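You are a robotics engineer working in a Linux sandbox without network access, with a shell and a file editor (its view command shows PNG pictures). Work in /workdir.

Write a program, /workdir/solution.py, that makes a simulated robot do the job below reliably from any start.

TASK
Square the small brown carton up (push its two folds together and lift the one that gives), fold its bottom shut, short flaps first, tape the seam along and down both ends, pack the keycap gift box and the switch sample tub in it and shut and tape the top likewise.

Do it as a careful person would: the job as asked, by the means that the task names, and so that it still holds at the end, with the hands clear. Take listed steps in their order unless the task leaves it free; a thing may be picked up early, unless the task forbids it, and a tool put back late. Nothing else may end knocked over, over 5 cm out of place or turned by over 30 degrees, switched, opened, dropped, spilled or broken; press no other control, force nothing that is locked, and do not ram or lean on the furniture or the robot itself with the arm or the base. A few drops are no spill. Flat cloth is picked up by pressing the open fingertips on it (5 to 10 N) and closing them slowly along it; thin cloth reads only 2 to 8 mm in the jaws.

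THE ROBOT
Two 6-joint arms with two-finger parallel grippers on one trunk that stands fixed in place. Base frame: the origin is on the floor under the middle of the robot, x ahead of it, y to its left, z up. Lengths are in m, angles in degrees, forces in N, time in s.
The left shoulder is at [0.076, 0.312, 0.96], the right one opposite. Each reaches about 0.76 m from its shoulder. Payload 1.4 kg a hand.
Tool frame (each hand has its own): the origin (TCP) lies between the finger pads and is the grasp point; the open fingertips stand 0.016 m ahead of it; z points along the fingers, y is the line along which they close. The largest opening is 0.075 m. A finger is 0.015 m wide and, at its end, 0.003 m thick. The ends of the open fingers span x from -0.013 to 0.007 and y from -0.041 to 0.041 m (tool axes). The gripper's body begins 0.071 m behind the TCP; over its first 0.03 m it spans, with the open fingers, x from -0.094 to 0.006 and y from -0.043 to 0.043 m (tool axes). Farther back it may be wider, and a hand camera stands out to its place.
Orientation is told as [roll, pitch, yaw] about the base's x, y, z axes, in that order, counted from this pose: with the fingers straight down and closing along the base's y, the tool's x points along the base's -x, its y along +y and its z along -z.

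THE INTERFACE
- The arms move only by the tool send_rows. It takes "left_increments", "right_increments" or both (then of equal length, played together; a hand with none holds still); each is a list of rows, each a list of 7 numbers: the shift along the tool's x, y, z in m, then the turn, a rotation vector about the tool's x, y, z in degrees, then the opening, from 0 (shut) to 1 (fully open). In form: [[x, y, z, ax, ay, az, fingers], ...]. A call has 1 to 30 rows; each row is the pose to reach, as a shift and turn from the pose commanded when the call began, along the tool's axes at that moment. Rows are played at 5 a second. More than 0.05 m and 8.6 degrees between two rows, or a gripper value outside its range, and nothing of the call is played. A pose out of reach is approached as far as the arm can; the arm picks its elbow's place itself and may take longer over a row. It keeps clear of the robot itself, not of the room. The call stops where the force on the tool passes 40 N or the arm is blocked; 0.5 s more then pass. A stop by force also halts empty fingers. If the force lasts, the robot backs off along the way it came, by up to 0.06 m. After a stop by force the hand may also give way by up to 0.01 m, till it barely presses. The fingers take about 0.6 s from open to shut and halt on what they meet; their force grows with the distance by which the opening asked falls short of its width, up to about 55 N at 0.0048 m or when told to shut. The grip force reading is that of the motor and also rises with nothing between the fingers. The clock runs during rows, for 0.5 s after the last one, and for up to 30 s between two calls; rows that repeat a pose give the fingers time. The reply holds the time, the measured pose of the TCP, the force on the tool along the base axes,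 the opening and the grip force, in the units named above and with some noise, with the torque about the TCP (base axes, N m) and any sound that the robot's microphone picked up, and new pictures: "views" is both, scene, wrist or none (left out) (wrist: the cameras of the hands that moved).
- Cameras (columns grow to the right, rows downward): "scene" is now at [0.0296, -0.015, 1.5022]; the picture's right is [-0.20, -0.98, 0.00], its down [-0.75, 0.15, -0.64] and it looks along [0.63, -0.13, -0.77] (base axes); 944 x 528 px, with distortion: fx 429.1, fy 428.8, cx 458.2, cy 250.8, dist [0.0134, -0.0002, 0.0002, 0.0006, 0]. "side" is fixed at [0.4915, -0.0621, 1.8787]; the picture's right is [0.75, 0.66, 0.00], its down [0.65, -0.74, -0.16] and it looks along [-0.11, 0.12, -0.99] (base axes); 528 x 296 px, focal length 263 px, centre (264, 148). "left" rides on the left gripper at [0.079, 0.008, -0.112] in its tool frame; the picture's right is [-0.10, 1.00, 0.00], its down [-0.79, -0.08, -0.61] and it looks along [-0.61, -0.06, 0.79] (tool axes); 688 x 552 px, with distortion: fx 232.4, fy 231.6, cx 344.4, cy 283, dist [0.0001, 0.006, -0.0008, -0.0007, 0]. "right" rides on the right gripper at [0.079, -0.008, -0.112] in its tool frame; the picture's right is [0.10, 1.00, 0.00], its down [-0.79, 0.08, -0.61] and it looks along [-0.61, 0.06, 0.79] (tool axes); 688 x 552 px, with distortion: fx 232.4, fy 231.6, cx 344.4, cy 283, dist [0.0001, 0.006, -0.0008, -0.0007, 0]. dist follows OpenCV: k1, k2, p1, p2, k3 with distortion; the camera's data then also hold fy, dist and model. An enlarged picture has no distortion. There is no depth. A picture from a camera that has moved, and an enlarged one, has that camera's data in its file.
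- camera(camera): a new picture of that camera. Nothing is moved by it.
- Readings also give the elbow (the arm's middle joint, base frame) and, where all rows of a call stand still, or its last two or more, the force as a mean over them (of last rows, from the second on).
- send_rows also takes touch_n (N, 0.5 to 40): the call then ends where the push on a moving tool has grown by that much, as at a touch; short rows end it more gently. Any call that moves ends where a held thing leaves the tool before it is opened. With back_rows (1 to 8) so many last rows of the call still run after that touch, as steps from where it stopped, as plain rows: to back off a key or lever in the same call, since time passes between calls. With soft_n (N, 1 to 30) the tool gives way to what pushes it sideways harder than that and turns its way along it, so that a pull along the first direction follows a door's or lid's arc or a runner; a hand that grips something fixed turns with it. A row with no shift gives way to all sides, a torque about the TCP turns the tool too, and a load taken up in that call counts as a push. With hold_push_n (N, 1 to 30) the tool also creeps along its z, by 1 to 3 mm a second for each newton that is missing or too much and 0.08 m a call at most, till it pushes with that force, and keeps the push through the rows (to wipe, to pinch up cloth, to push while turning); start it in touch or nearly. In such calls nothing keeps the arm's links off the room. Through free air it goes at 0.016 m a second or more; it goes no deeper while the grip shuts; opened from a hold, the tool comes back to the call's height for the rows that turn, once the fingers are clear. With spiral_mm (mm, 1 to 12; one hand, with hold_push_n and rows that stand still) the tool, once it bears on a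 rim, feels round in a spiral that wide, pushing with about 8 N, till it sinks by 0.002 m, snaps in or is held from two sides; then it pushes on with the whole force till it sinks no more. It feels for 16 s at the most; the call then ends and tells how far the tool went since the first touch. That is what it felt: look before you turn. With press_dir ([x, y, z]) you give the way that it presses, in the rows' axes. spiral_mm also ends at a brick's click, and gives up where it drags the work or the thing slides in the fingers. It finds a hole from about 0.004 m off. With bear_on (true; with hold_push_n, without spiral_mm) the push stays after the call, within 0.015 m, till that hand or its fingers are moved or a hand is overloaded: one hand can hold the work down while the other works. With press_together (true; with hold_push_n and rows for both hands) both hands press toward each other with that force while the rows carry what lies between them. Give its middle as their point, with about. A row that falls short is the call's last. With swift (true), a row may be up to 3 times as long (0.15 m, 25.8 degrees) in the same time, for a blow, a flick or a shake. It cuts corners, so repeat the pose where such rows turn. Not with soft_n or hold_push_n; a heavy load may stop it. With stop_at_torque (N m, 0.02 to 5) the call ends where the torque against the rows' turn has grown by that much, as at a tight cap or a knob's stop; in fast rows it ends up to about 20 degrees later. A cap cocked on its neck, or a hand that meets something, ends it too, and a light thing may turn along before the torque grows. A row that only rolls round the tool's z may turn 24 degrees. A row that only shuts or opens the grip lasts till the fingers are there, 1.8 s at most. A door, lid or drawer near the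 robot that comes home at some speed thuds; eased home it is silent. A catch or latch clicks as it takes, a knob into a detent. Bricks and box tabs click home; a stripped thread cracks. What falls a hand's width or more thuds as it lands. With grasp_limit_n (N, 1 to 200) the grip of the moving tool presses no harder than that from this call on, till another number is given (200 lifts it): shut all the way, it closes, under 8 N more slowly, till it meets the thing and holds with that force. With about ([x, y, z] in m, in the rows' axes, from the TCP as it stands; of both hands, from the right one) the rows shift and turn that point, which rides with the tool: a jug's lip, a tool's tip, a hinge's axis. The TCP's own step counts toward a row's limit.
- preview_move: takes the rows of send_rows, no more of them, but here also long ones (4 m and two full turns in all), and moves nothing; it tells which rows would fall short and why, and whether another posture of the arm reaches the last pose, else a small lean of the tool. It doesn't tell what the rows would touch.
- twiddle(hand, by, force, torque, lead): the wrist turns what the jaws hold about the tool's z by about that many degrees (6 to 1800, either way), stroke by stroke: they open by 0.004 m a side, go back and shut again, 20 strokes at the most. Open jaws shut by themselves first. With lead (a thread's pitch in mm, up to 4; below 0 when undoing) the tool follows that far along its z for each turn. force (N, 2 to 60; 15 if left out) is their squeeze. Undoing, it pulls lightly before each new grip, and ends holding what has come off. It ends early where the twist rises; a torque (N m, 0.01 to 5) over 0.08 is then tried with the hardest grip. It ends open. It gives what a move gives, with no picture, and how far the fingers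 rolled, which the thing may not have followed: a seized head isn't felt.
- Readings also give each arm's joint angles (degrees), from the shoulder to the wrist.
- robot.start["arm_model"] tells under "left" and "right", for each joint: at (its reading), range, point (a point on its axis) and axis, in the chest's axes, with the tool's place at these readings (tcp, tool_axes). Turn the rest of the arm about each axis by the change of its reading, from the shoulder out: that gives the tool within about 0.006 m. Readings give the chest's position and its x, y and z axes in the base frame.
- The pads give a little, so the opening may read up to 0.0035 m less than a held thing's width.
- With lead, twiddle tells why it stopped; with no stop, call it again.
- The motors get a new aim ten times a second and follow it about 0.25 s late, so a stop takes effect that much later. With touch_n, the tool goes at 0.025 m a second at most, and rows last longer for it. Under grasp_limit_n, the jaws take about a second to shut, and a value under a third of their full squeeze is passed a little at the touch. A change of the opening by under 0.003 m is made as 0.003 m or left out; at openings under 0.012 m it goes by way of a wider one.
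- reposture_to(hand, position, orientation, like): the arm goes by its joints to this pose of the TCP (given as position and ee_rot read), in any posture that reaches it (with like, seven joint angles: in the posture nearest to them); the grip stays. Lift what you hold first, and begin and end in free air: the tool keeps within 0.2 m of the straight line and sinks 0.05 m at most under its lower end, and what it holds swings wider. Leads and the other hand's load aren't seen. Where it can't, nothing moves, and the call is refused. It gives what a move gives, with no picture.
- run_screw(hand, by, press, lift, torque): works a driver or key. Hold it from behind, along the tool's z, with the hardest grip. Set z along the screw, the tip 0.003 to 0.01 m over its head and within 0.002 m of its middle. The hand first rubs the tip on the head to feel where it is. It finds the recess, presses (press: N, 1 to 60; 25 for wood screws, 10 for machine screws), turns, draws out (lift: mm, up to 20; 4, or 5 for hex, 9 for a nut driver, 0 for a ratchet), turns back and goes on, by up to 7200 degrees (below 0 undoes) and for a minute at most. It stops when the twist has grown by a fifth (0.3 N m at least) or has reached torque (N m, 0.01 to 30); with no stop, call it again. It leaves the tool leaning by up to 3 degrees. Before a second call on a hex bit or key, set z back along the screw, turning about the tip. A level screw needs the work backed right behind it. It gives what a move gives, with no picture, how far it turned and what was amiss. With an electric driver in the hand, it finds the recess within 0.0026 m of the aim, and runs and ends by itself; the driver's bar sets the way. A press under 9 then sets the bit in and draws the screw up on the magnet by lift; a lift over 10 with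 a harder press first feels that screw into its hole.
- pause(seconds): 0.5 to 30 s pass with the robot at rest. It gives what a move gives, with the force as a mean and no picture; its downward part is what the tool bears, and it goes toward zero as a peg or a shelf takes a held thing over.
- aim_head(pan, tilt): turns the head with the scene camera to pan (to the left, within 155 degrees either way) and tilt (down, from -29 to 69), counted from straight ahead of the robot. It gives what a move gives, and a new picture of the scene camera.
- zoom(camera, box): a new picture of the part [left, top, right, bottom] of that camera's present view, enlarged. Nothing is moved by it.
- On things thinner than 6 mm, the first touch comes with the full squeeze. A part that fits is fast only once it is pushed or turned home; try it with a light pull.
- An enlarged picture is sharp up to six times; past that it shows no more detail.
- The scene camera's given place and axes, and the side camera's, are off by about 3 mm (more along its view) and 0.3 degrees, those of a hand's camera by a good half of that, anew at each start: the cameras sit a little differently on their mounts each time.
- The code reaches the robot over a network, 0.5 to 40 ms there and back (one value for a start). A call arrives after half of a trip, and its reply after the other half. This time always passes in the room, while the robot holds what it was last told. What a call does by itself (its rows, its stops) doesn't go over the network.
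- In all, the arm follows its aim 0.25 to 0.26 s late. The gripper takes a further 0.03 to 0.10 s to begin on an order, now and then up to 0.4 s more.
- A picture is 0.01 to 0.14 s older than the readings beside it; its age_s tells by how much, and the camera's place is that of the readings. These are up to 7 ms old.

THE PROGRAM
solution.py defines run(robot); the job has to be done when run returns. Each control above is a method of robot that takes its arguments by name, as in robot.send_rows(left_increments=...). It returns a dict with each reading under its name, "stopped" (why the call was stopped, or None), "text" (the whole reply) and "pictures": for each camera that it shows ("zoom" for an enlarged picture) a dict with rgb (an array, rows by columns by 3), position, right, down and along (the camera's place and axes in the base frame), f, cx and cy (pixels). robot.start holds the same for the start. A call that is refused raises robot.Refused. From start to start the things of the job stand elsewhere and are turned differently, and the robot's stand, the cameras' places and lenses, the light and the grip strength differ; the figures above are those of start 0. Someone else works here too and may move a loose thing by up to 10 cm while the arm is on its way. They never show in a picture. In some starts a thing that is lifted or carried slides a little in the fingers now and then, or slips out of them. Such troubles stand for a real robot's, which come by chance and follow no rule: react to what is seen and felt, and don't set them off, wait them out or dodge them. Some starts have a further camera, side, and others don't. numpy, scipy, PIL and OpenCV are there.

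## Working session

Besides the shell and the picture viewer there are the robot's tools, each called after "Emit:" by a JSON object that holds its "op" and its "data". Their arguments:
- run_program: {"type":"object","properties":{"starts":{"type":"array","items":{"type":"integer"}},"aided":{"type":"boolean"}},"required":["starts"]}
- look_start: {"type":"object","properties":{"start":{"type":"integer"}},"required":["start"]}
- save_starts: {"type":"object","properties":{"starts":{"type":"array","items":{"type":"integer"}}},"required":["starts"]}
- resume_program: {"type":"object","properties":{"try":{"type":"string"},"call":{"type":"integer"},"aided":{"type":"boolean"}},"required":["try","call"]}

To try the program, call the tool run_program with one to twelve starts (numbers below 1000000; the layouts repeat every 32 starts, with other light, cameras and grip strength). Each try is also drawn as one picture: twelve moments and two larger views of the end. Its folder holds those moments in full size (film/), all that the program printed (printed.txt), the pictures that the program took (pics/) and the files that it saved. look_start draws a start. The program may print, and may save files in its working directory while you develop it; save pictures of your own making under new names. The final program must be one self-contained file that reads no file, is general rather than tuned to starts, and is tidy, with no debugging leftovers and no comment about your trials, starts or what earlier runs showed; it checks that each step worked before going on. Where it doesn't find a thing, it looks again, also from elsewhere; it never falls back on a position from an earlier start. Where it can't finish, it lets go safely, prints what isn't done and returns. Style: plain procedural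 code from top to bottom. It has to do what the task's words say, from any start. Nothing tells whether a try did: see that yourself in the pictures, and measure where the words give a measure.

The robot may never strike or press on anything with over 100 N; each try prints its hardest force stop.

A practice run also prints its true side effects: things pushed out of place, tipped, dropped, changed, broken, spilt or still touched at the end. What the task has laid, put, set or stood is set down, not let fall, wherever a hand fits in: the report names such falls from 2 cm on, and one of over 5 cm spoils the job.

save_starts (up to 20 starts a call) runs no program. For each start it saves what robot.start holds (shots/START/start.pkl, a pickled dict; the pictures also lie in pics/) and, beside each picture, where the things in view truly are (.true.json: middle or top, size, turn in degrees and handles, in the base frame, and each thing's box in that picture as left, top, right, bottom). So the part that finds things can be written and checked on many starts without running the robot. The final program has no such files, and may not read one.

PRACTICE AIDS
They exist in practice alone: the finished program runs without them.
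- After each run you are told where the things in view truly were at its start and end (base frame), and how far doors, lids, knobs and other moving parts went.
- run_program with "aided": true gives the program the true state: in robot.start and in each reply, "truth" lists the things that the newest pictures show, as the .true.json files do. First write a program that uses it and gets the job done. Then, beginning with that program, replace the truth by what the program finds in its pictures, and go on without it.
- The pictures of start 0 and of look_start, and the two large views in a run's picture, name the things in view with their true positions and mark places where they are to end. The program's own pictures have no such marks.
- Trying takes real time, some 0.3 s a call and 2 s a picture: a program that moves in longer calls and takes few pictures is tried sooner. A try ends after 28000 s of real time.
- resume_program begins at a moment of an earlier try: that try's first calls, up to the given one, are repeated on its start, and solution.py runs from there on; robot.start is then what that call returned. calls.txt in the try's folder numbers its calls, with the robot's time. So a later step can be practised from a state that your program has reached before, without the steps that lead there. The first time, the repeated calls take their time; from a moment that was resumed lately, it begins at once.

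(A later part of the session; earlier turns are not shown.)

```bash
cd /workdir; cat src/a_base.py
```

```text
"""Squares a flat carton up, tapes its bottom, packs two things in it and tapes its top.

Lengths are in m, angles in degrees, forces in N. All places are those that the scene camera
sees; each arm is first calibrated against that camera. A pose is (position, axes, opening).
"""
import itertools
from types import SimpleNamespace

import cv2
import numpy as np
from scipy.spatial.transform import Rotation

HANDS = ('left', 'right')
SIDE = {'left': 1, 'right': -1}
UP = np.array([0., 0., 1.])
FINGERS_DOWN = np.diag([-1., 1., -1.])
TABLE = 0.74                    # height of the table top
FREE_DEPTH = 0.345              # from the table's edge to the leaflet stands

# The carton: half spacings of its walls, their height, the flaps' length, the board's thickness.
HALF_LENGTH, HALF_WIDTH, HEIGHT, FLAP, BOARD = 0.1118, 0.0768, 0.101, 0.075, 0.0035
SIZE = {'gift box': (0.11, 0.052, 0.036), 'tub': (0.053, 0.053, 0.042), 'gun': (0.307, 0.125, 0.058)}

# The arms: joint ranges and joint stiffness (N m per degree).
LOW = np.array([-148., -88, 2, -88, 2, -118])
HIGH = np.array([173., 118, 175, 88, 178, 118])
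STIFFNESS = np.array([4.5, 4, 4, 0.18, 0.19, 0.18])

S = SimpleNamespace()           # what is known of the robot and the table


class Trouble(Exception):
    """A step did not do what it should."""


def check(good, complaint):
    if not good:
        raise Trouble(complaint)


# ---------------------------------------------------------------- geometry

def vec(*values):
    return np.array(values, float)


def unit(v):
    return v / np.linalg.norm(v)


def sin(a):
    return np.sin(np.radians(a))


def cos(a):
    return np.cos(np.radians(a))


def rx(a):
    c, s = cos(a), sin(a)
    return np.array([[1, 0, 0], [0, c, -s], [0, s, c]])


def ry(a):
    c, s = cos(a), sin(a)
    return np.array([[c, 0, s], [0, 1, 0], [-s, 0, c]])


def rz(a):
    c, s = cos(a), sin(a)
    return np.array([[c, -s, 0], [s, c, 0], [0, 0, 1]])


def turn_by(rotvec):
    return Rotation.from_rotvec(rotvec, degrees=True).as_matrix()


def turn_of(R):
    return Rotation.from_matrix(R).as_rotvec(degrees=True)


def rpy(roll, pitch, yaw):
    return rz(yaw) @ ry(pitch) @ rx(roll) @ FINGERS_DOWN


def heading(a):
    return vec(cos(a), sin(a), 0)


def bearing(v):
    return np.degrees(np.arctan2(v[1], v[0]))


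def wrap(a, period=360):
    return (a + period / 2) % period - period / 2


def axes(z, x):
    """Axes with this z, and with x as near to the given one as may be."""
    z = unit(z)
    x = unit(x - z * (x @ z))
    return np.column_stack([x, np.cross(z, x), z])


def at(thing, z):
    return vec(thing.x, thing.y, z)


def changed(thing, **values):
    return SimpleNamespace(**{**vars(thing), **values})


# ---------------------------------------------------------------- the arms

def shoulder(hand):
    return vec(0.06, 0.3 * SIDE[hand], 0.96)


def drawn_pose(hand, q):
    """The tool's pose at these joint angles, for an arm that is just as drawn."""
    s = -SIDE[hand]
    upper, fore, pitch = 90 - q[1], 103.76 - q[1] - q[2], q[1] + q[2] + q[3] - 90
    wrist = vec(0.02 + 0.264 * cos(upper) + 0.2522 * cos(fore) + 0.074 * cos(pitch), 0,
                0.264 * sin(upper) + 0.2522 * sin(fore) - 0.074 * sin(pitch))
    B = rz(s * q[0]) @ ry(pitch) @ rz(s * (90 - q[4]))
    R = axes(B[:, 0], B @ vec(0, sin(s * q[5]), -cos(s * q[5])))
    return shoulder(hand) + rz(s * q[0]) @ wrist + R @ vec(0.044, 0, 0.1664), R


def drawn_angles(hand, p, R):
    """The inverse of drawn_pose; a pose too far off gives an elbow angle below its range."""
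    s = -SIDE[hand]
    wrist = p - R @ vec(0.044, 0, 0.1664) - shoulder(hand)
    Q = rz(bearing(wrist)).T @ R
    side = np.degrees(np.arcsin(np.clip(Q[1, 2], -1, 1)))
    pitch = wrap(bearing((Q[0, 2], -Q[2, 2])) - 65) + 65
    a, b = np.hypot(*wrist[:2]) - 0.074 * cos(pitch) - 0.02, wrist[2] + 0.074 * sin(pitch)
    d = np.clip(np.hypot(a, b), 0.02, 0.516)
    q1 = 90 - bearing((a, b)) - np.degrees(np.arccos((0.264**2 + d * d - 0.2522**2) / (0.528 * d)))
    q2 = 193.76 - np.degrees(np.arccos((0.264**2 + 0.2522**2 - d * d) / (0.528 * 0.2522)))
    q2 -= 1000 * max(0, np.hypot(a, b) - d)
    x = (ry(pitch) @ rz(side)).T @ Q[:, 0]
    return vec(s * bearing(wrist), q1, q2, pitch - q1 - q2 + 90, 90 - s * side, s * bearing((-x[2], x[1])))


def pose_at(hand, q):
    """The tool's true pose at these joint readings."""
    p, R = drawn_pose(hand, q + S.error[hand][:6])
    return p + S.error[hand][6:9], R


def angles(hand, pose):
    """The joint readings at which the tool truly has this pose."""
    return drawn_angles(hand, pose[0] - S.error[hand][6:9], pose[1]) - S.error[hand][:6]


def margin(hand, *poses):
    """Least angle that the poses leave to a joint's end or to the stretched elbow."""
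    q = np.array([angles(hand, pose) for pose in poses])
    return min((q - LOW).min(), (HIGH - q).min(), q[:, 2].min() - 20)


def jacobian(hand, q):
    """Shift (m) and turn (degrees) of the tool for one degree of each joint."""
    p, R = pose_at(hand, q)
    near = [pose_at(hand, q + 0.01 * step) for step in np.eye(6)]
    return 100 * np.column_stack([np.r_[p1 - p, turn_of(R1 @ R.T)] for p1, R1 in near])


def loaded(hand, pose, *loads):
    """What to command so that the soft arm stands at the pose while it exerts (force, point) loads."""
    q = angles(hand, pose)
    wrench = sum(np.r_[np.degrees(force), np.cross(point - pose[0], force)] for force, point in loads)
    return (*pose_at(hand, q + jacobian(hand, q).T @ wrench / STIFFNESS), pose[2])


def fingertips(hand, tip, R, force=np.zeros(3), opening=0):
    """The pose that has the fingertips at tip, pushing with this force."""
    return loaded(hand, (tip - 0.016 * R[:, 2], R, opening), (force, tip))


def leaned(hand, tip, R, spare=12):
    """R, leant away from the shoulder by as little as brings the fingertips well within reach."""
    axis = unit(np.cross(tip - shoulder(hand), UP))

    def reaches(lean):
        Q = turn_by(lean * axis) @ R
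        q = angles(hand, (tip - 0.016 * Q[:, 2], Q))
        return q[2] > 20 + spare and q[3] < HIGH[3] - spare / 2

    if reaches(0):
        return R
    least, most = 0, 60
    for _ in range(9):
        lean = (least + most) / 2
        least, most = (least, lean) if reaches(lean) else (lean, most)
    return turn_by(most * axis) @ R


def shifted(pose, by=0, back=0, opening=None):
    """The pose moved by a vector and drawn back along the fingers."""
    return pose[0] + by - back * pose[1][:, 2], pose[1], pose[2] if opening is None else opening


def raised(hand, pose, by):
    """The pose so much higher, leant as far as is needed to reach it."""
    p, R, opening = pose
    return p + by * UP, leaned(hand, p + by * UP + 0.016 * R[:, 2], R, 8), opening


def reading(hand):
    return np.array(S.reply[hand + '_position']), rpy(*S.reply[hand + '_ee_rot'])


def tool(hand):
    return pose_at(hand, drawn_angles(hand, *reading(hand)))


def tip_of(hand):
    p, R = tool(hand)
    return p + 0.016 * R[:, 2]


def jaws(hand):
    return S.reply[hand + '_opening']


# ---------------------------------------------------------------- moving

def call(control, **arguments):
    try:
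        reply = getattr(S.robot, control)(**arguments)
    except S.robot.Refused as refusal:
        raise Trouble(f'{control} was refused: {refusal}')
    if 'left_position' in reply:
        S.reply = reply
    S.heard += str(reply.get('heard'))
    return reply


def aim_of(hand):
    """The pose last commanded."""
    return (*pose_at(hand, drawn_angles(hand, *S.sent[hand])), S.opening[hand])


def send(rows, **options):
    """Plays rows of poses, as many for each hand."""
    for hand in rows:
        check(margin(hand, *rows[hand]) > -1, f'the {hand} hand cannot reach')
    for first in range(0, len(next(iter(rows.values()))), 30):
        increments, ends = {}, {}
        for hand in rows:
            p0, R0 = S.sent[hand]
            poses = [(*drawn_pose(hand, angles(hand, pose)), pose[2]) for pose in rows[hand][first:first + 30]]
            increments[hand + '_increments'] = [np.r_[R0.T @ (p - p0), turn_of(R0.T @ R), np.clip(opening, 0, 1)].tolist() for p, R, opening in poses]
            ends[hand] = poses[-1]
        reply = call('send_rows', **increments, **options)
        for hand, (p, R, opening) in ends.items():
            S.sent[hand], S.opening[hand] = (p, R), opening
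        short = [hand for hand in HANDS if reply['stopped'] or hand + ' hand out of reach' in reply['text']]
        for hand in short:
            S.sent[hand] = reading(hand)
        check(not short, f"a move fell short ({reply['stopped'] or 'out of reach'})")


def move(ways, step=0.03, turn=7, **options):
    """Moves one hand or both, in step, along straight lines through their lists of poses."""
    rows = {hand: [] for hand in ways}
    for goals in zip(*ways.values()):
        legs = [((rows[hand] or [aim_of(hand)])[-1], goal) for hand, goal in zip(ways, goals)]
        count = 1 + int(max(max(np.linalg.norm(b[0] - a[0]) / step,
                                np.linalg.norm(turn_of(b[1] @ a[1].T)) / turn) for a, b in legs))
        for hand, (a, b) in zip(ways, legs):
            rows[hand] += [(a[0] + k * (b[0] - a[0]), turn_by(k * turn_of(b[1] @ a[1].T)) @ a[1],
                            a[2] + k * (b[2] - a[2])) for k in np.arange(1, count + 1) / count]
    send(rows, **options)


def set_jaws(hand, opening, **options):
    send({hand: [shifted(aim_of(hand), opening=opening)]}, **options)


def balls(hand, pose, laden=True):
    """Balls (x, y, z, radius) that stand for the hand, what it holds and the arm."""
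    p, R, opening = pose
    half = 0.0375 * opening
    own = [(-0.044, 0, -0.125, 0.036), (0.085, 0, -0.118, 0.02), (0.055, 0, -0.125, 0.01), (0.025, 0, -0.132, 0.01)]
    for s in (-1, 1):
        own += [(-0.003, s * (half + 0.0015), 0.014, 0.002)] + [(x, s * 0.035, -0.086, 0.018) for x in (-0.008, -0.044, -0.08)]
        own += [(x, s * min(0.043, half + 0.003 + 0.02 * k), 0.016 - 0.087 * k, 0)
                for k in (0.3, 0.6, 1) for x in (0.006, -0.013 - 0.081 * k)]
    own = np.array(own + (S.load[hand] if laden else []))
    q = angles(hand, pose)
    fore, pitch = 103.76 - q[1] - q[2], q[1] + q[2] + q[3] - 90
    elbow = vec(0.02 + 0.264 * sin(q[1]), 0, 0.264 * cos(q[1]))
    wrist = elbow + 0.2522 * vec(cos(fore), 0, sin(fore))
    bend = elbow + 0.06 * vec(cos(fore + 76), 0, sin(fore + 76))
    arm = [(*(wrist + ry(pitch) @ vec(0.074, 0, z)), 0.041) for z in (0, 0.05)] + [(*elbow, 0.055)]
    arm += [(*(bend + k * (wrist - bend)), 0.043) for k in np.linspace(0, 1, 7)]
    arm = np.array(arm + [(*(k * elbow), 0.042) for k in (0.5, 0.67, 0.83)])
    return np.vstack([np.c_[p + own[:, :3] @ R.T, own[:, 3]],
                      np.c_[shoulder(hand) + arm[:, :3] @ rz(-SIDE[hand] * q[0]).T, arm[:, 3]]])


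def gap_between(a, b):
    return (np.linalg.norm(a[:, None, :3] - b[None, :, :3], axis=2) - a[:, None, 3] - b[None, :, 3]).min()


def gap_to_block(a, middle, yaw, half):
    d = abs((a[:, :3] - middle) @ rz(yaw)) - half
    return (np.linalg.norm(np.maximum(d, 0), axis=1) + np.minimum(d.max(axis=1), 0) - a[:, 3]).min()


def block_of(name):
    """A block (middle, yaw, half size) round one of the things on the table."""
    thing = S.things[name]
    if name != 'carton':
        return at(thing, TABLE + SIZE[name][2] / 2), thing.yaw, np.array(SIZE[name]) / 2
    corners = np.vstack(carton_faces(thing)) @ rz(thing.yaw)
    return rz(thing.yaw) @ (corners.max(axis=0) + corners.min(axis=0)) / 2, thing.yaw, np.ptp(corners, axis=0) / 2


def blocks(but=()):
    """The table, the leaflet stands, the robot's plate and post, and the loose things."""
    low = max([S.edge + FREE_DEPTH] + [thing.x + 0.045 for thing in S.things.values()])
    steps = ((S.edge, 0.66, TABLE), (low, TABLE, 0.8), (low + 0.025, 0.8, 0.87), (S.edge + 0.395, 0.87, 0.965), (S.edge + 0.38, 0.965, 1.005))
    fixed = [(vec(x + 0.5, 0, (foot + top) / 2), 0, vec(0.5, 2, (top - foot) / 2)) for x, foot, top in steps]
    fixed += [(vec(0, 0, 0.85), 0, vec(0.155, 0.41, 0.043)), (vec(-0.042, 0, 1.3), 0, vec(0.027, 0.027, 0.4))]
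    return fixed + [block_of(name) for name in S.things if name not in but]


def other(hand):
    return HANDS[hand == 'left']


def travel(hand, goal, but=()):
    """Takes the hand to the goal by its joints, clear of the room and of the other arm."""
    check(margin(hand, goal) > 0, f'the {hand} hand cannot reach')
    start, obstacles, other_arm = aim_of(hand), blocks(but), balls(other(hand), aim_of(other(hand)))
    ends = [angles(hand, start), angles(hand, goal)]

    def clearance(pose):
        a = balls(hand, (*pose[:2], max(start[2], goal[2])))
        return min(gap_between(a, other_arm) - 0.02, *(gap_to_block(a, *block) for block in obstacles))

    tight = [(pose[0], clearance(pose) - 0.003) for pose in (start, goal)]

    def free(q0, q1):
        poses = (pose_at(hand, q) for q in np.linspace(q0, q1, int(abs(q1 - q0).max() / 4) + 2)[1:])
        return all(clearance(pose) > min(0.03, *(gap + 0.15 * np.linalg.norm(pose[0] - p) for p, gap in tight))
                   and margin(hand, pose) > -1 for pose in poses)

    way = ends if free(*ends) else None
    trees, chance = [[ends[0]], [ends[1]]], np.random.default_rng(0)
    for i in range(400):
        if way is not None:
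            break
        k = i % 2
        q = ends[k] + (0.3 + 0.01 * i) * (vec(0, -18, 4, 0, 0, 0) + chance.normal(size=6) * vec(10, 12, 15, 15, 12, 8))
        q = np.clip(q, np.maximum(LOW + 6, [-90, -90, 26, -90, 0, -180]), HIGH - 6)
        if free(ends[k], q):
            trees[k].append(q)
            way = next(([ends[k], q, far, ends[1 - k]][::1 - 2 * k] for far in trees[1 - k][:8] if free(q, far)), None)
    check(way is not None, f'there is no free way for the {hand} hand')
    rows = []
    for q0, q1 in zip(way, way[1:]):
        pace = max(np.linalg.norm((jacobian(hand, q) @ (q1 - q0) / vec(*[0.04] * 3, *[7.5] * 3)).reshape(2, 3), axis=1).max()
                   for q in np.linspace(q0, q1, 5))
        rows += [pose_at(hand, q) for q in np.linspace(q0, q1, int(pace) + 2)[1:]]
    send({hand: [(*pose, np.interp(i, [-1, min(2, len(rows) - 1)], [start[2], goal[2]])) for i, pose in enumerate(rows)]})
    if not S.load[hand] and np.linalg.norm(tool(hand)[0] - goal[0]) > 0.006:
        S.sent[hand] = reading(hand)
        move({hand: [goal]}, step=0.01)


def park(*hands):
    """Takes the hands out of the scene camera's way."""
    for hand in hands:
        goal = vec(0.17, 0.58 * SIDE[hand], 1.03), rpy(0, -10, 65 * SIDE[hand]), S.opening[hand]
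        if np.linalg.norm(aim_of(hand)[0] - goal[0]) > 0.03:
            travel(hand, goal)


def aside(hand):
    return SIDE[hand] * aim_of(hand)[0][1] > 0.39 and aim_of(hand)[0][2] > 1


def stand_by(*hands):
    """Takes the hands up and aside, clear of the carton."""
    for hand in hands:
        if not aside(hand):
            travel(hand, (vec(0.3, 0.42 * SIDE[hand], 1.02), rpy(0, -12, 15 * SIDE[hand]), S.opening[hand]))
```

```bash
cd /workdir; cat src/d_tape.py src/e_run.py
```

```text
# ---------------------------------------------------------------- the tape gun

# The grip for taping, in the gun's axes: the hand's camera is toward the roller.
GUN_GRIP, GUN_HAND = vec(-0.045, -0.0175, 0), rpy(0, -20, 0) @ rz(180)
GUN_WEIGHT, GUN_BALANCE = 3.6, vec(0.035, -0.003, 0)


def gun_pose(roller, G, force=0 * UP, weight=GUN_WEIGHT):
    """The right hand's pose that has the roller here, pushing with this force; G has the gun's axes."""
    return loaded('right', (roller + G @ (GUN_GRIP - ROLLER), G @ GUN_HAND, 0),
                  (weight * UP, roller + G @ (GUN_BALANCE - ROLLER)), (force, roller))


def on_gun(gun, point):
    return at(gun, TABLE + SIZE['gun'][2] / 2) + rz(gun.yaw) @ point


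def steering_grip(gun):
    """A grip with the hand's camera away from the roller, leaning so far that it reaches the gun's own place."""
    def grip(gun, lean):
        return on_gun(gun, vec(-0.07, -0.0175, -0.003)), rpy(0, -lean, gun.yaw), 0.6

    home = S.gun_home or gun
    return grip(gun, next((lean for lean in range(28, 48, 4) if margin('right', grip(home, lean), shifted(grip(home, lean), 0.06 * UP)) > 8), 48))


def taping_grip(gun):
    return on_gun(gun, GUN_GRIP), rz(gun.yaw) @ GUN_HAND, 0.6


def grip_gun(grip_of):
    """Takes hold of the lying gun's handle, once the hand's camera has shown that it is still there."""
    gun = find('gun')
    travel('right', shifted(grip_of(gun), 0.06 * UP))
    seen = sighting('gun', 'right') or sighting('gun')
    if seen is None or apart(seen, gun) > 0.022 or abs(seen.yaw - gun.yaw) > 12:
        stand_by('right')
        gun = find('gun')
        travel('right', shifted(grip_of(gun), 0.06 * UP))
    move({'right': [shifted(grip_of(gun), 0.04 * UP), grip_of(gun)]}, step=0.015)
    shut_on('right', 'the tape gun', 200, 0.014, 0.026)
    return gun


def leave_gun():
    release('right', 0.6)
    move({'right': [shifted(aim_of('right'), back=0.07)]})


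def steer_gun(gun, goal):
    """Slides the gun, held by its handle, over the table."""
    rolls = [on_gun(thing, ROLL) for thing in (gun, goal)]
    way = []
    for k in np.linspace(0, 1, 12):
        yaw = gun.yaw + k * (goal.yaw - gun.yaw)
        x, y, _ = rolls[0] + k * (rolls[1] - rolls[0]) - rz(yaw) @ ROLL
        way.append(shifted(steering_grip(changed(gun, x=x, y=y, yaw=yaw)), 0.003 * UP * (k < 1), opening=0))
    move({'right': way})
    S.things['gun'] = goal
    leave_gun()
    stand_by('right')
    gun = find('gun')
    check(apart(gun, goal) < 0.025 and abs(gun.yaw - goal.yaw) < 12, 'the tape gun did not come along')


def ready_gun():
    """Turns the gun on the table so that the hand can take it the way it is used."""
    def spare(gun):
        return margin('right', taping_grip(gun), shifted(taping_grip(gun), 0.09 * UP))

    def turned(yaw):
        x, y, _ = roll - rz(yaw) @ ROLL
        return changed(gun, x=x, y=y, yaw=yaw)

    if spare(find('gun')) > 7:
        return
    gun = grip_gun(steering_grip)
    S.gun_home = S.gun_home or gun
    roll = vec(min(0.5, S.edge + 0.19), max(-0.52, on_gun(gun, ROLL)[1]), 0)
    steer_gun(gun, max(map(turned, range(30, 100, 5)), key=lambda goal: min(16, spare(goal), margin('right', steering_grip(goal))) - 0.01 * goal.yaw))


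def take_gun():
    gun = grip_gun(taping_grip)
    S.gun_home = S.gun_home or gun
    body = [(ROLLER + z * UP, 0.013) for z in (-0.018, 0.018)] + [(ROLL + 0.03 * heading(a), 0.027) for a in range(0, 360, 60)]
    body += [(vec(x, -0.0175, 0), 0.015) for x in (-0.14, -0.1)]
    take_along('right', 'gun', [np.r_[on_gun(gun, point), radius] for point, radius in body])
    move({'right': [gun_pose(on_gun(gun, ROLLER) + 0.08 * UP, rz(gun.yaw))]}, step=0.015)


def lay_gun_down():
    gun = S.things['gun']
    roller, G = on_gun(gun, ROLLER), rz(gun.yaw)
    travel('right', gun_pose(roller + 0.08 * UP, G), but=['gun'])
    move({'right': [gun_pose(roller + 0.012 * UP, G)]}, step=0.015)
    move({'right': [gun_pose(roller, G, weight=0)]}, step=0.004)
    leave_gun()


def put_gun_back():
    steer_gun(grip_gun(steering_grip), S.gun_home)


def tape_seam(carton):
    """Rolls the tape up the right end, along the seam and down the left end, and cuts it there."""
    Q, top = rz(carton.yaw + 90), at(carton, hinge(carton, 'far')[0][2] + 0.002)
    end, bias = 0.1255, np.zeros(3)

    def pose(x, z, tilt, force=(0, 0)):
        G = Q @ ry(tilt) @ np.array([[0, -1, 0], [0, 0, 1], [-1, 0, 0]])
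        return gun_pose(top + Q @ (vec(x, 0, z) + bias), G, Q @ vec(force[0], 0, force[1]))

    def roll_to(x, z, tilt, force=(0, 0), tries=1, near=0.005):
        """Brings the roller to x along the seam and z above the top; what it trails is made up for."""
        free = vec(force[0] == 0, 1, force[1] == 0)
        for _ in range(tries):
            move({'right': [pose(x, z, tilt, force)]}, step=0.006, turn=3)
            p, R = tool('right')
            miss = free * (vec(x, 0, z) - Q.T @ (p + R @ GUN_HAND.T @ (ROLLER - GUN_GRIP) - top))
            bias[:] = np.clip(bias + 0.6 * miss, -0.03, 0.03) * (0.5 + 0.5 * free)
            if abs(miss).max() < near:
                break

    def tape_came(where):
        check('rip' in S.heard, f'no tape was laid {where}')
        S.heard = ''

    travel('right', pose(-end - 0.012, 0.03, 8), but=['gun'])
    roll_to(-end - 0.012, 0.02, 5)
    roll_to(-end - 0.012, -0.055, 2, tries=2)
    S.heard = ''
    roll_to(-end, -0.055, 0, (5, 0))
    roll_to(-end, -0.02, 0, (5, 0))
    roll_to(-end, -0.012, 0, (1.2, 0))
    tape_came('on the first end')
    roll_to(-end, 0.014, 0, (0.6, 0), tries=4)
    roll_to(-0.1, 0.012, 0, (0, -0.7), tries=3, near=0.008)
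    for x in (-0.085, -0.04, 0):
        roll_to(x, 0.012, 0, (0, -6))
    tape_came('on the seam')
    move({'left': [astride_seam(carton, 0.5, 0.012), shifted(astride_seam(carton, 0.3, 0.03), 0.03 * Q[:, 0])]}, step=0.01)
    travel('left', beside_seam(carton, 0.025), but=['gun'])
    move({'left': [beside_seam(carton, 0, 14)]}, step=0.008)
    for x, tilt in ((0.04, 15), (0.07, 35), (0.09, 48)):
        roll_to(x, 0.012, tilt, (0, -6))
    roll_to(0.106, 0.012, 50, (0, -6), tries=2, near=0.004)
    roll_to(0.108, 0.012, 50, (0, -2))
    tape_came("on the seam's second half")
    roll_to(end, 0, 50, (-0.5, -0.5))
    roll_to(end, -0.008, 50, (-1.5, 0), tries=2, near=0.004)
    for z, tilt in ((-0.008, 50), (-0.03, 50), (-0.048, 47)):
        roll_to(end, z, tilt, (-5, 0))
    laid = 'rip' in S.heard
    for tilt in (41, 35, 29, 22):
        roll_to(end, -0.058, tilt, (-5, 0))
        if 'snap' in S.heard:
            break
    roll_to(end + 0.015, -0.058, tilt)
    move({'right': [pose(end + 0.018, -0.04, 40), pose(end + 0.018, 0.05, 35)]}, step=0.015)
    move({'left': [beside_seam(carton, 0.05)]}, step=0.01)
    check(laid, 'no tape was laid on the second end')
    check('snap' in S.heard, 'the tape was not cut')


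def seam_is_taped(carton):
    """Whether the whole seam is of a deeper colour than the flaps beside it."""
    top = at(carton, hinge(carton, 'far')[0][2] + 0.002)
    picture = scene_picture(top, 0.3)
    points = top + ground((-0.055, -0.005, 0.005, 0.055), np.linspace(-0.1, 0.1, 21)) * vec(1, 1, 0) @ rz(carton.yaw).T
    depth = colours(picture, 1.5)[lookup(picture['rgb'], project(picture, points))][..., 2]
    return np.mean(depth[1:3] > np.median(depth[::3]) + 0.2) > 0.85


def shut_and_tape():
    ready_gun()
    fold_long_flaps()
    take_gun()
    tape_seam(S.things['carton'])
    lay_gun_down()
    stand_by(*HANDS)
    check(seam_is_taped(find('carton')), 'the tape does not lie along the seam')


# ---------------------------------------------------------------- turning the carton over

def on_end(hand, pivot, yaw, gap, roll=0, squeeze=0, weight=0):
    """Shut fingertips on an end wall, on the axis through the pivot, and rolled about that axis."""
    lean, swing, turn = (-45, 42, -30) if hand == 'left' else (42, 50, 70)
    inward = -SIDE[hand] * heading(yaw + 90)
    tip = pivot - (0.1135 + gap) * inward
    R = leaned(hand, tip, axes(rz(yaw) @ ry(roll - swing) @ rx(lean) @ -UP, rz(yaw) @ ry(roll) @ vec(-1, 0, -0.3)) @ rz(turn), 8)
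    return fingertips(hand, tip - 0.007 * np.sign(R[:, 0] @ inward) * R[:, 0], R, squeeze * inward + weight * UP)


def tip_over():
    """Lifts the carton between two fingertips, so that it swings round, and lays it down with its open end toward the robot."""
    carton = find('carton')
    goal = changed(carton, x=work_place()['x'], y=-0.04, yaw=10)
    if abs(carton.yaw - goal.yaw) > 12 or apart(carton, goal) > 0.05:
        slide_to(carton, goal)
        carton = find('carton')
    start = at(carton, TABLE + 0.116) - 0.038 * heading(carton.yaw)
    end = vec(max(0.455, S.edge + 0.095), -0.03, TABLE + 0.118)
    high = end + vec(-0.07, -0.012, 0.057)

    def slack(pivot, yaw, roll):
        """How far the fingertips stand outside the places asked for."""
        return np.mean([(tool(hand)[0] - on_end(hand, pivot, yaw, gap, roll)[0]) @ heading(yaw + 90) * SIDE[hand] for hand in HANDS])

    def carry(*stages):
        move({hand: [on_end(hand, pivot, yaw, gap, roll, 8, 0.45) for pivot, yaw, roll in stages] for hand in HANDS}, step=0.005, turn=2.5)

    for hand in HANDS:
        travel(hand, on_end(hand, start + 0.02 * UP, carton.yaw, 0.04))
    check_unmoved('carton')
    move({hand: [on_end(hand, start, carton.yaw, 0.012)] for hand in HANDS}, step=0.02)
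    gap = 0
    for _ in range(5):
        move({hand: [on_end(hand, start, carton.yaw, gap, 0, 8)] for hand in HANDS}, step=0.005)
        gap += (outside := slack(start, carton.yaw, 0))
        if outside > -0.002:
            break
    check(gap > -0.015, 'the fingertips do not meet the carton')
    carry(*((start + vec(k, k, k**0.8) * (high - start), carton.yaw + k * (goal.yaw - carton.yaw), 55 * k) for k in np.linspace(0, 1, 8)))
    call('pause', seconds=2)
    pivot = high
    if slack(high, goal.yaw, 55) > -0.006:
        pivot = end
        carry(*((end + vec(k, k, k**0.7) * (high - end), goal.yaw, 55) for k in np.linspace(1, 0, 6)))
    move({hand: [on_end(hand, pivot, goal.yaw, 0.012, 55), on_end(hand, pivot + 0.03 * UP, goal.yaw, 0.05, 55)] for hand in HANDS}, step=0.008)
    x, y, _ = end + 0.01 * heading(goal.yaw)
    S.things['carton'] = lying = changed(goal, x=x, y=y, lying=True, sealed=True, shear=90, **dict.fromkeys(FLAPS, 0))
    stand_by(*HANDS)
    check(recognise(goal, lying).lying, 'the carton has not swung round')


# ---------------------------------------------------------------- packing

def pack(name, across, lean):
    """Sets an item on the carton's floor, so far from its middle; the hand leans to pass between the flaps."""
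    drag_to(work_place())
    carton = find('carton', **dict.fromkeys(FLAPS, (-20, 20)))
    find(name)
    pick_up(name, (0, -4, 4), (0,) if name == 'tub' else (0, -4, 4))
    place = at(carton, TABLE + 2 * BOARD + SIZE[name][2] - 0.012 + 0.026 * abs(sin(lean))) + across * heading(carton.yaw)

    def plan(turn):
        R = turn_by(-lean * heading(carton.yaw + 90)) @ rpy(0, 0, carton.yaw + turn)
        return [(place - back * R[:, 2], leaned('left', place + (0.016 - back) * R[:, 2], R, 10), 0) for back in (0.19, 0.12, 0.06, 0.01, 0)]

    poses = max(plan(90), plan(-90), key=lambda poses: margin('left', *poses))
    travel('left', poses[0], but=[name])
    check_unmoved('carton')
    move({'left': poses[1:-1]}, step=0.012)
    move({'left': poses[-1:]}, step=0.004)
    check(holds('left'), f'the {name} has slipped out')
    check(tool('left')[0][2] < place[2] + 0.01, f'the {name} does not go down')
    release('left', 0.82)
    del S.things[name]
    move({'left': [shifted(pose, opening=0.82) for pose in poses[-3::-1]]}, step=0.015)
    stand_by('left')


def pack_gift_box():
    pack('gift box', 0.035, 12)


def pack_tub():
    pack('tub', -0.028, -3)
# ---------------------------------------------------------------- the job

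STEPS = (('looking round', survey),
         ('making room', make_room),
         ('squaring the carton up', square_up),
         ('standing the carton bottom up', stand_up),
         ("folding the bottom's short flaps", fold_short_flaps),
         ('turning the carton for taping', turn_for_taping),
         ('turning the tape gun', ready_gun),
         ('shutting and taping the bottom', shut_and_tape),
         ('tipping the carton over', tip_over),
         ('standing the carton upright', stand_up),
         ('packing the gift box', pack_gift_box),
         ('packing the tub', pack_tub),
         ("folding the top's short flaps", fold_short_flaps),
         ('turning the carton for taping', turn_for_taping),
         ('shutting and taping the top', shut_and_tape),
         ('putting the tape gun back', put_gun_back))


def set_down(hand):
    if S.held[hand] == 'gun':
        move({hand: [raised(hand, aim_of(hand), 0.08)]}, step=0.01)
        lay_gun_down()
    else:
        p, R, _ = aim_of(hand)
        drop = min(p[2] + R[2] @ ball[:3] for ball in S.load[hand]) - TABLE
        move({hand: [shifted(aim_of(hand), -max(drop, 0) * UP)]}, step=0.01)


def back_away(hand):
    """Opens the jaws if they grip, and draws the hand back along its fingers till it is clear."""
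    if S.held[hand] or jaws(hand) > 0.075 * S.opening[hand] + 0.002:
        release(hand, 0.82)
    for step in range(8):
        if aside(hand) or step > 1 and clearance(hand, aim_of(hand)) > 0.015:
            break
        way = [raised(hand, shifted(aim_of(hand), back=back), up) for back, up in ((0.03, 0.005), (0.015, 0.025), (0, 0.03))]
        move({hand: [max(way, key=lambda pose: min(2, margin(hand, pose)))]}, step=0.015)


def let_go():
    """Sets down what the hands hold and takes them away."""
    call('pause', seconds=2)
    for hand in HANDS:
        if S.held[hand] in ITEMS:
            x, y, _ = tip_of(hand)
            S.things[S.held[hand]] = changed(S.things[S.held[hand]], x=x, y=y)
    actions = [(set_down, hand) for hand in HANDS if holds(hand)]
    for action, hand in actions + list(itertools.product((back_away, stand_by), HANDS)):
        try:
            action(hand)
        except Trouble as trouble:
            print(f'While letting go: {trouble}.')


def attempt(words, step):
    for S.tries in range(3):
        try:
            step()
            return True
        except Trouble as trouble:
            print(f'While {words}: {trouble}.')
            let_go()
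    return False


def begin(robot):
    S.robot, S.reply, S.heard, S.things, S.edge, S.gun_home = robot, robot.start, '', {}, 0.2, None
    S.error = {hand: np.zeros(14) for hand in HANDS}
    S.sent = {hand: reading(hand) for hand in HANDS}
    S.opening = {hand: min(1, jaws(hand) / 0.075) for hand in HANDS}
    S.held, S.load, S.least = dict.fromkeys(HANDS), {hand: [] for hand in HANDS}, dict.fromkeys(HANDS, 0)


def run(robot):
    begin(robot)
    for done, (words, step) in enumerate(STEPS):
        if not attempt(words, step):
            print('Not done: ' + ', '.join(words for words, _ in STEPS[done:]) + '.')
            return
    print('The carton is packed and taped shut.')
```

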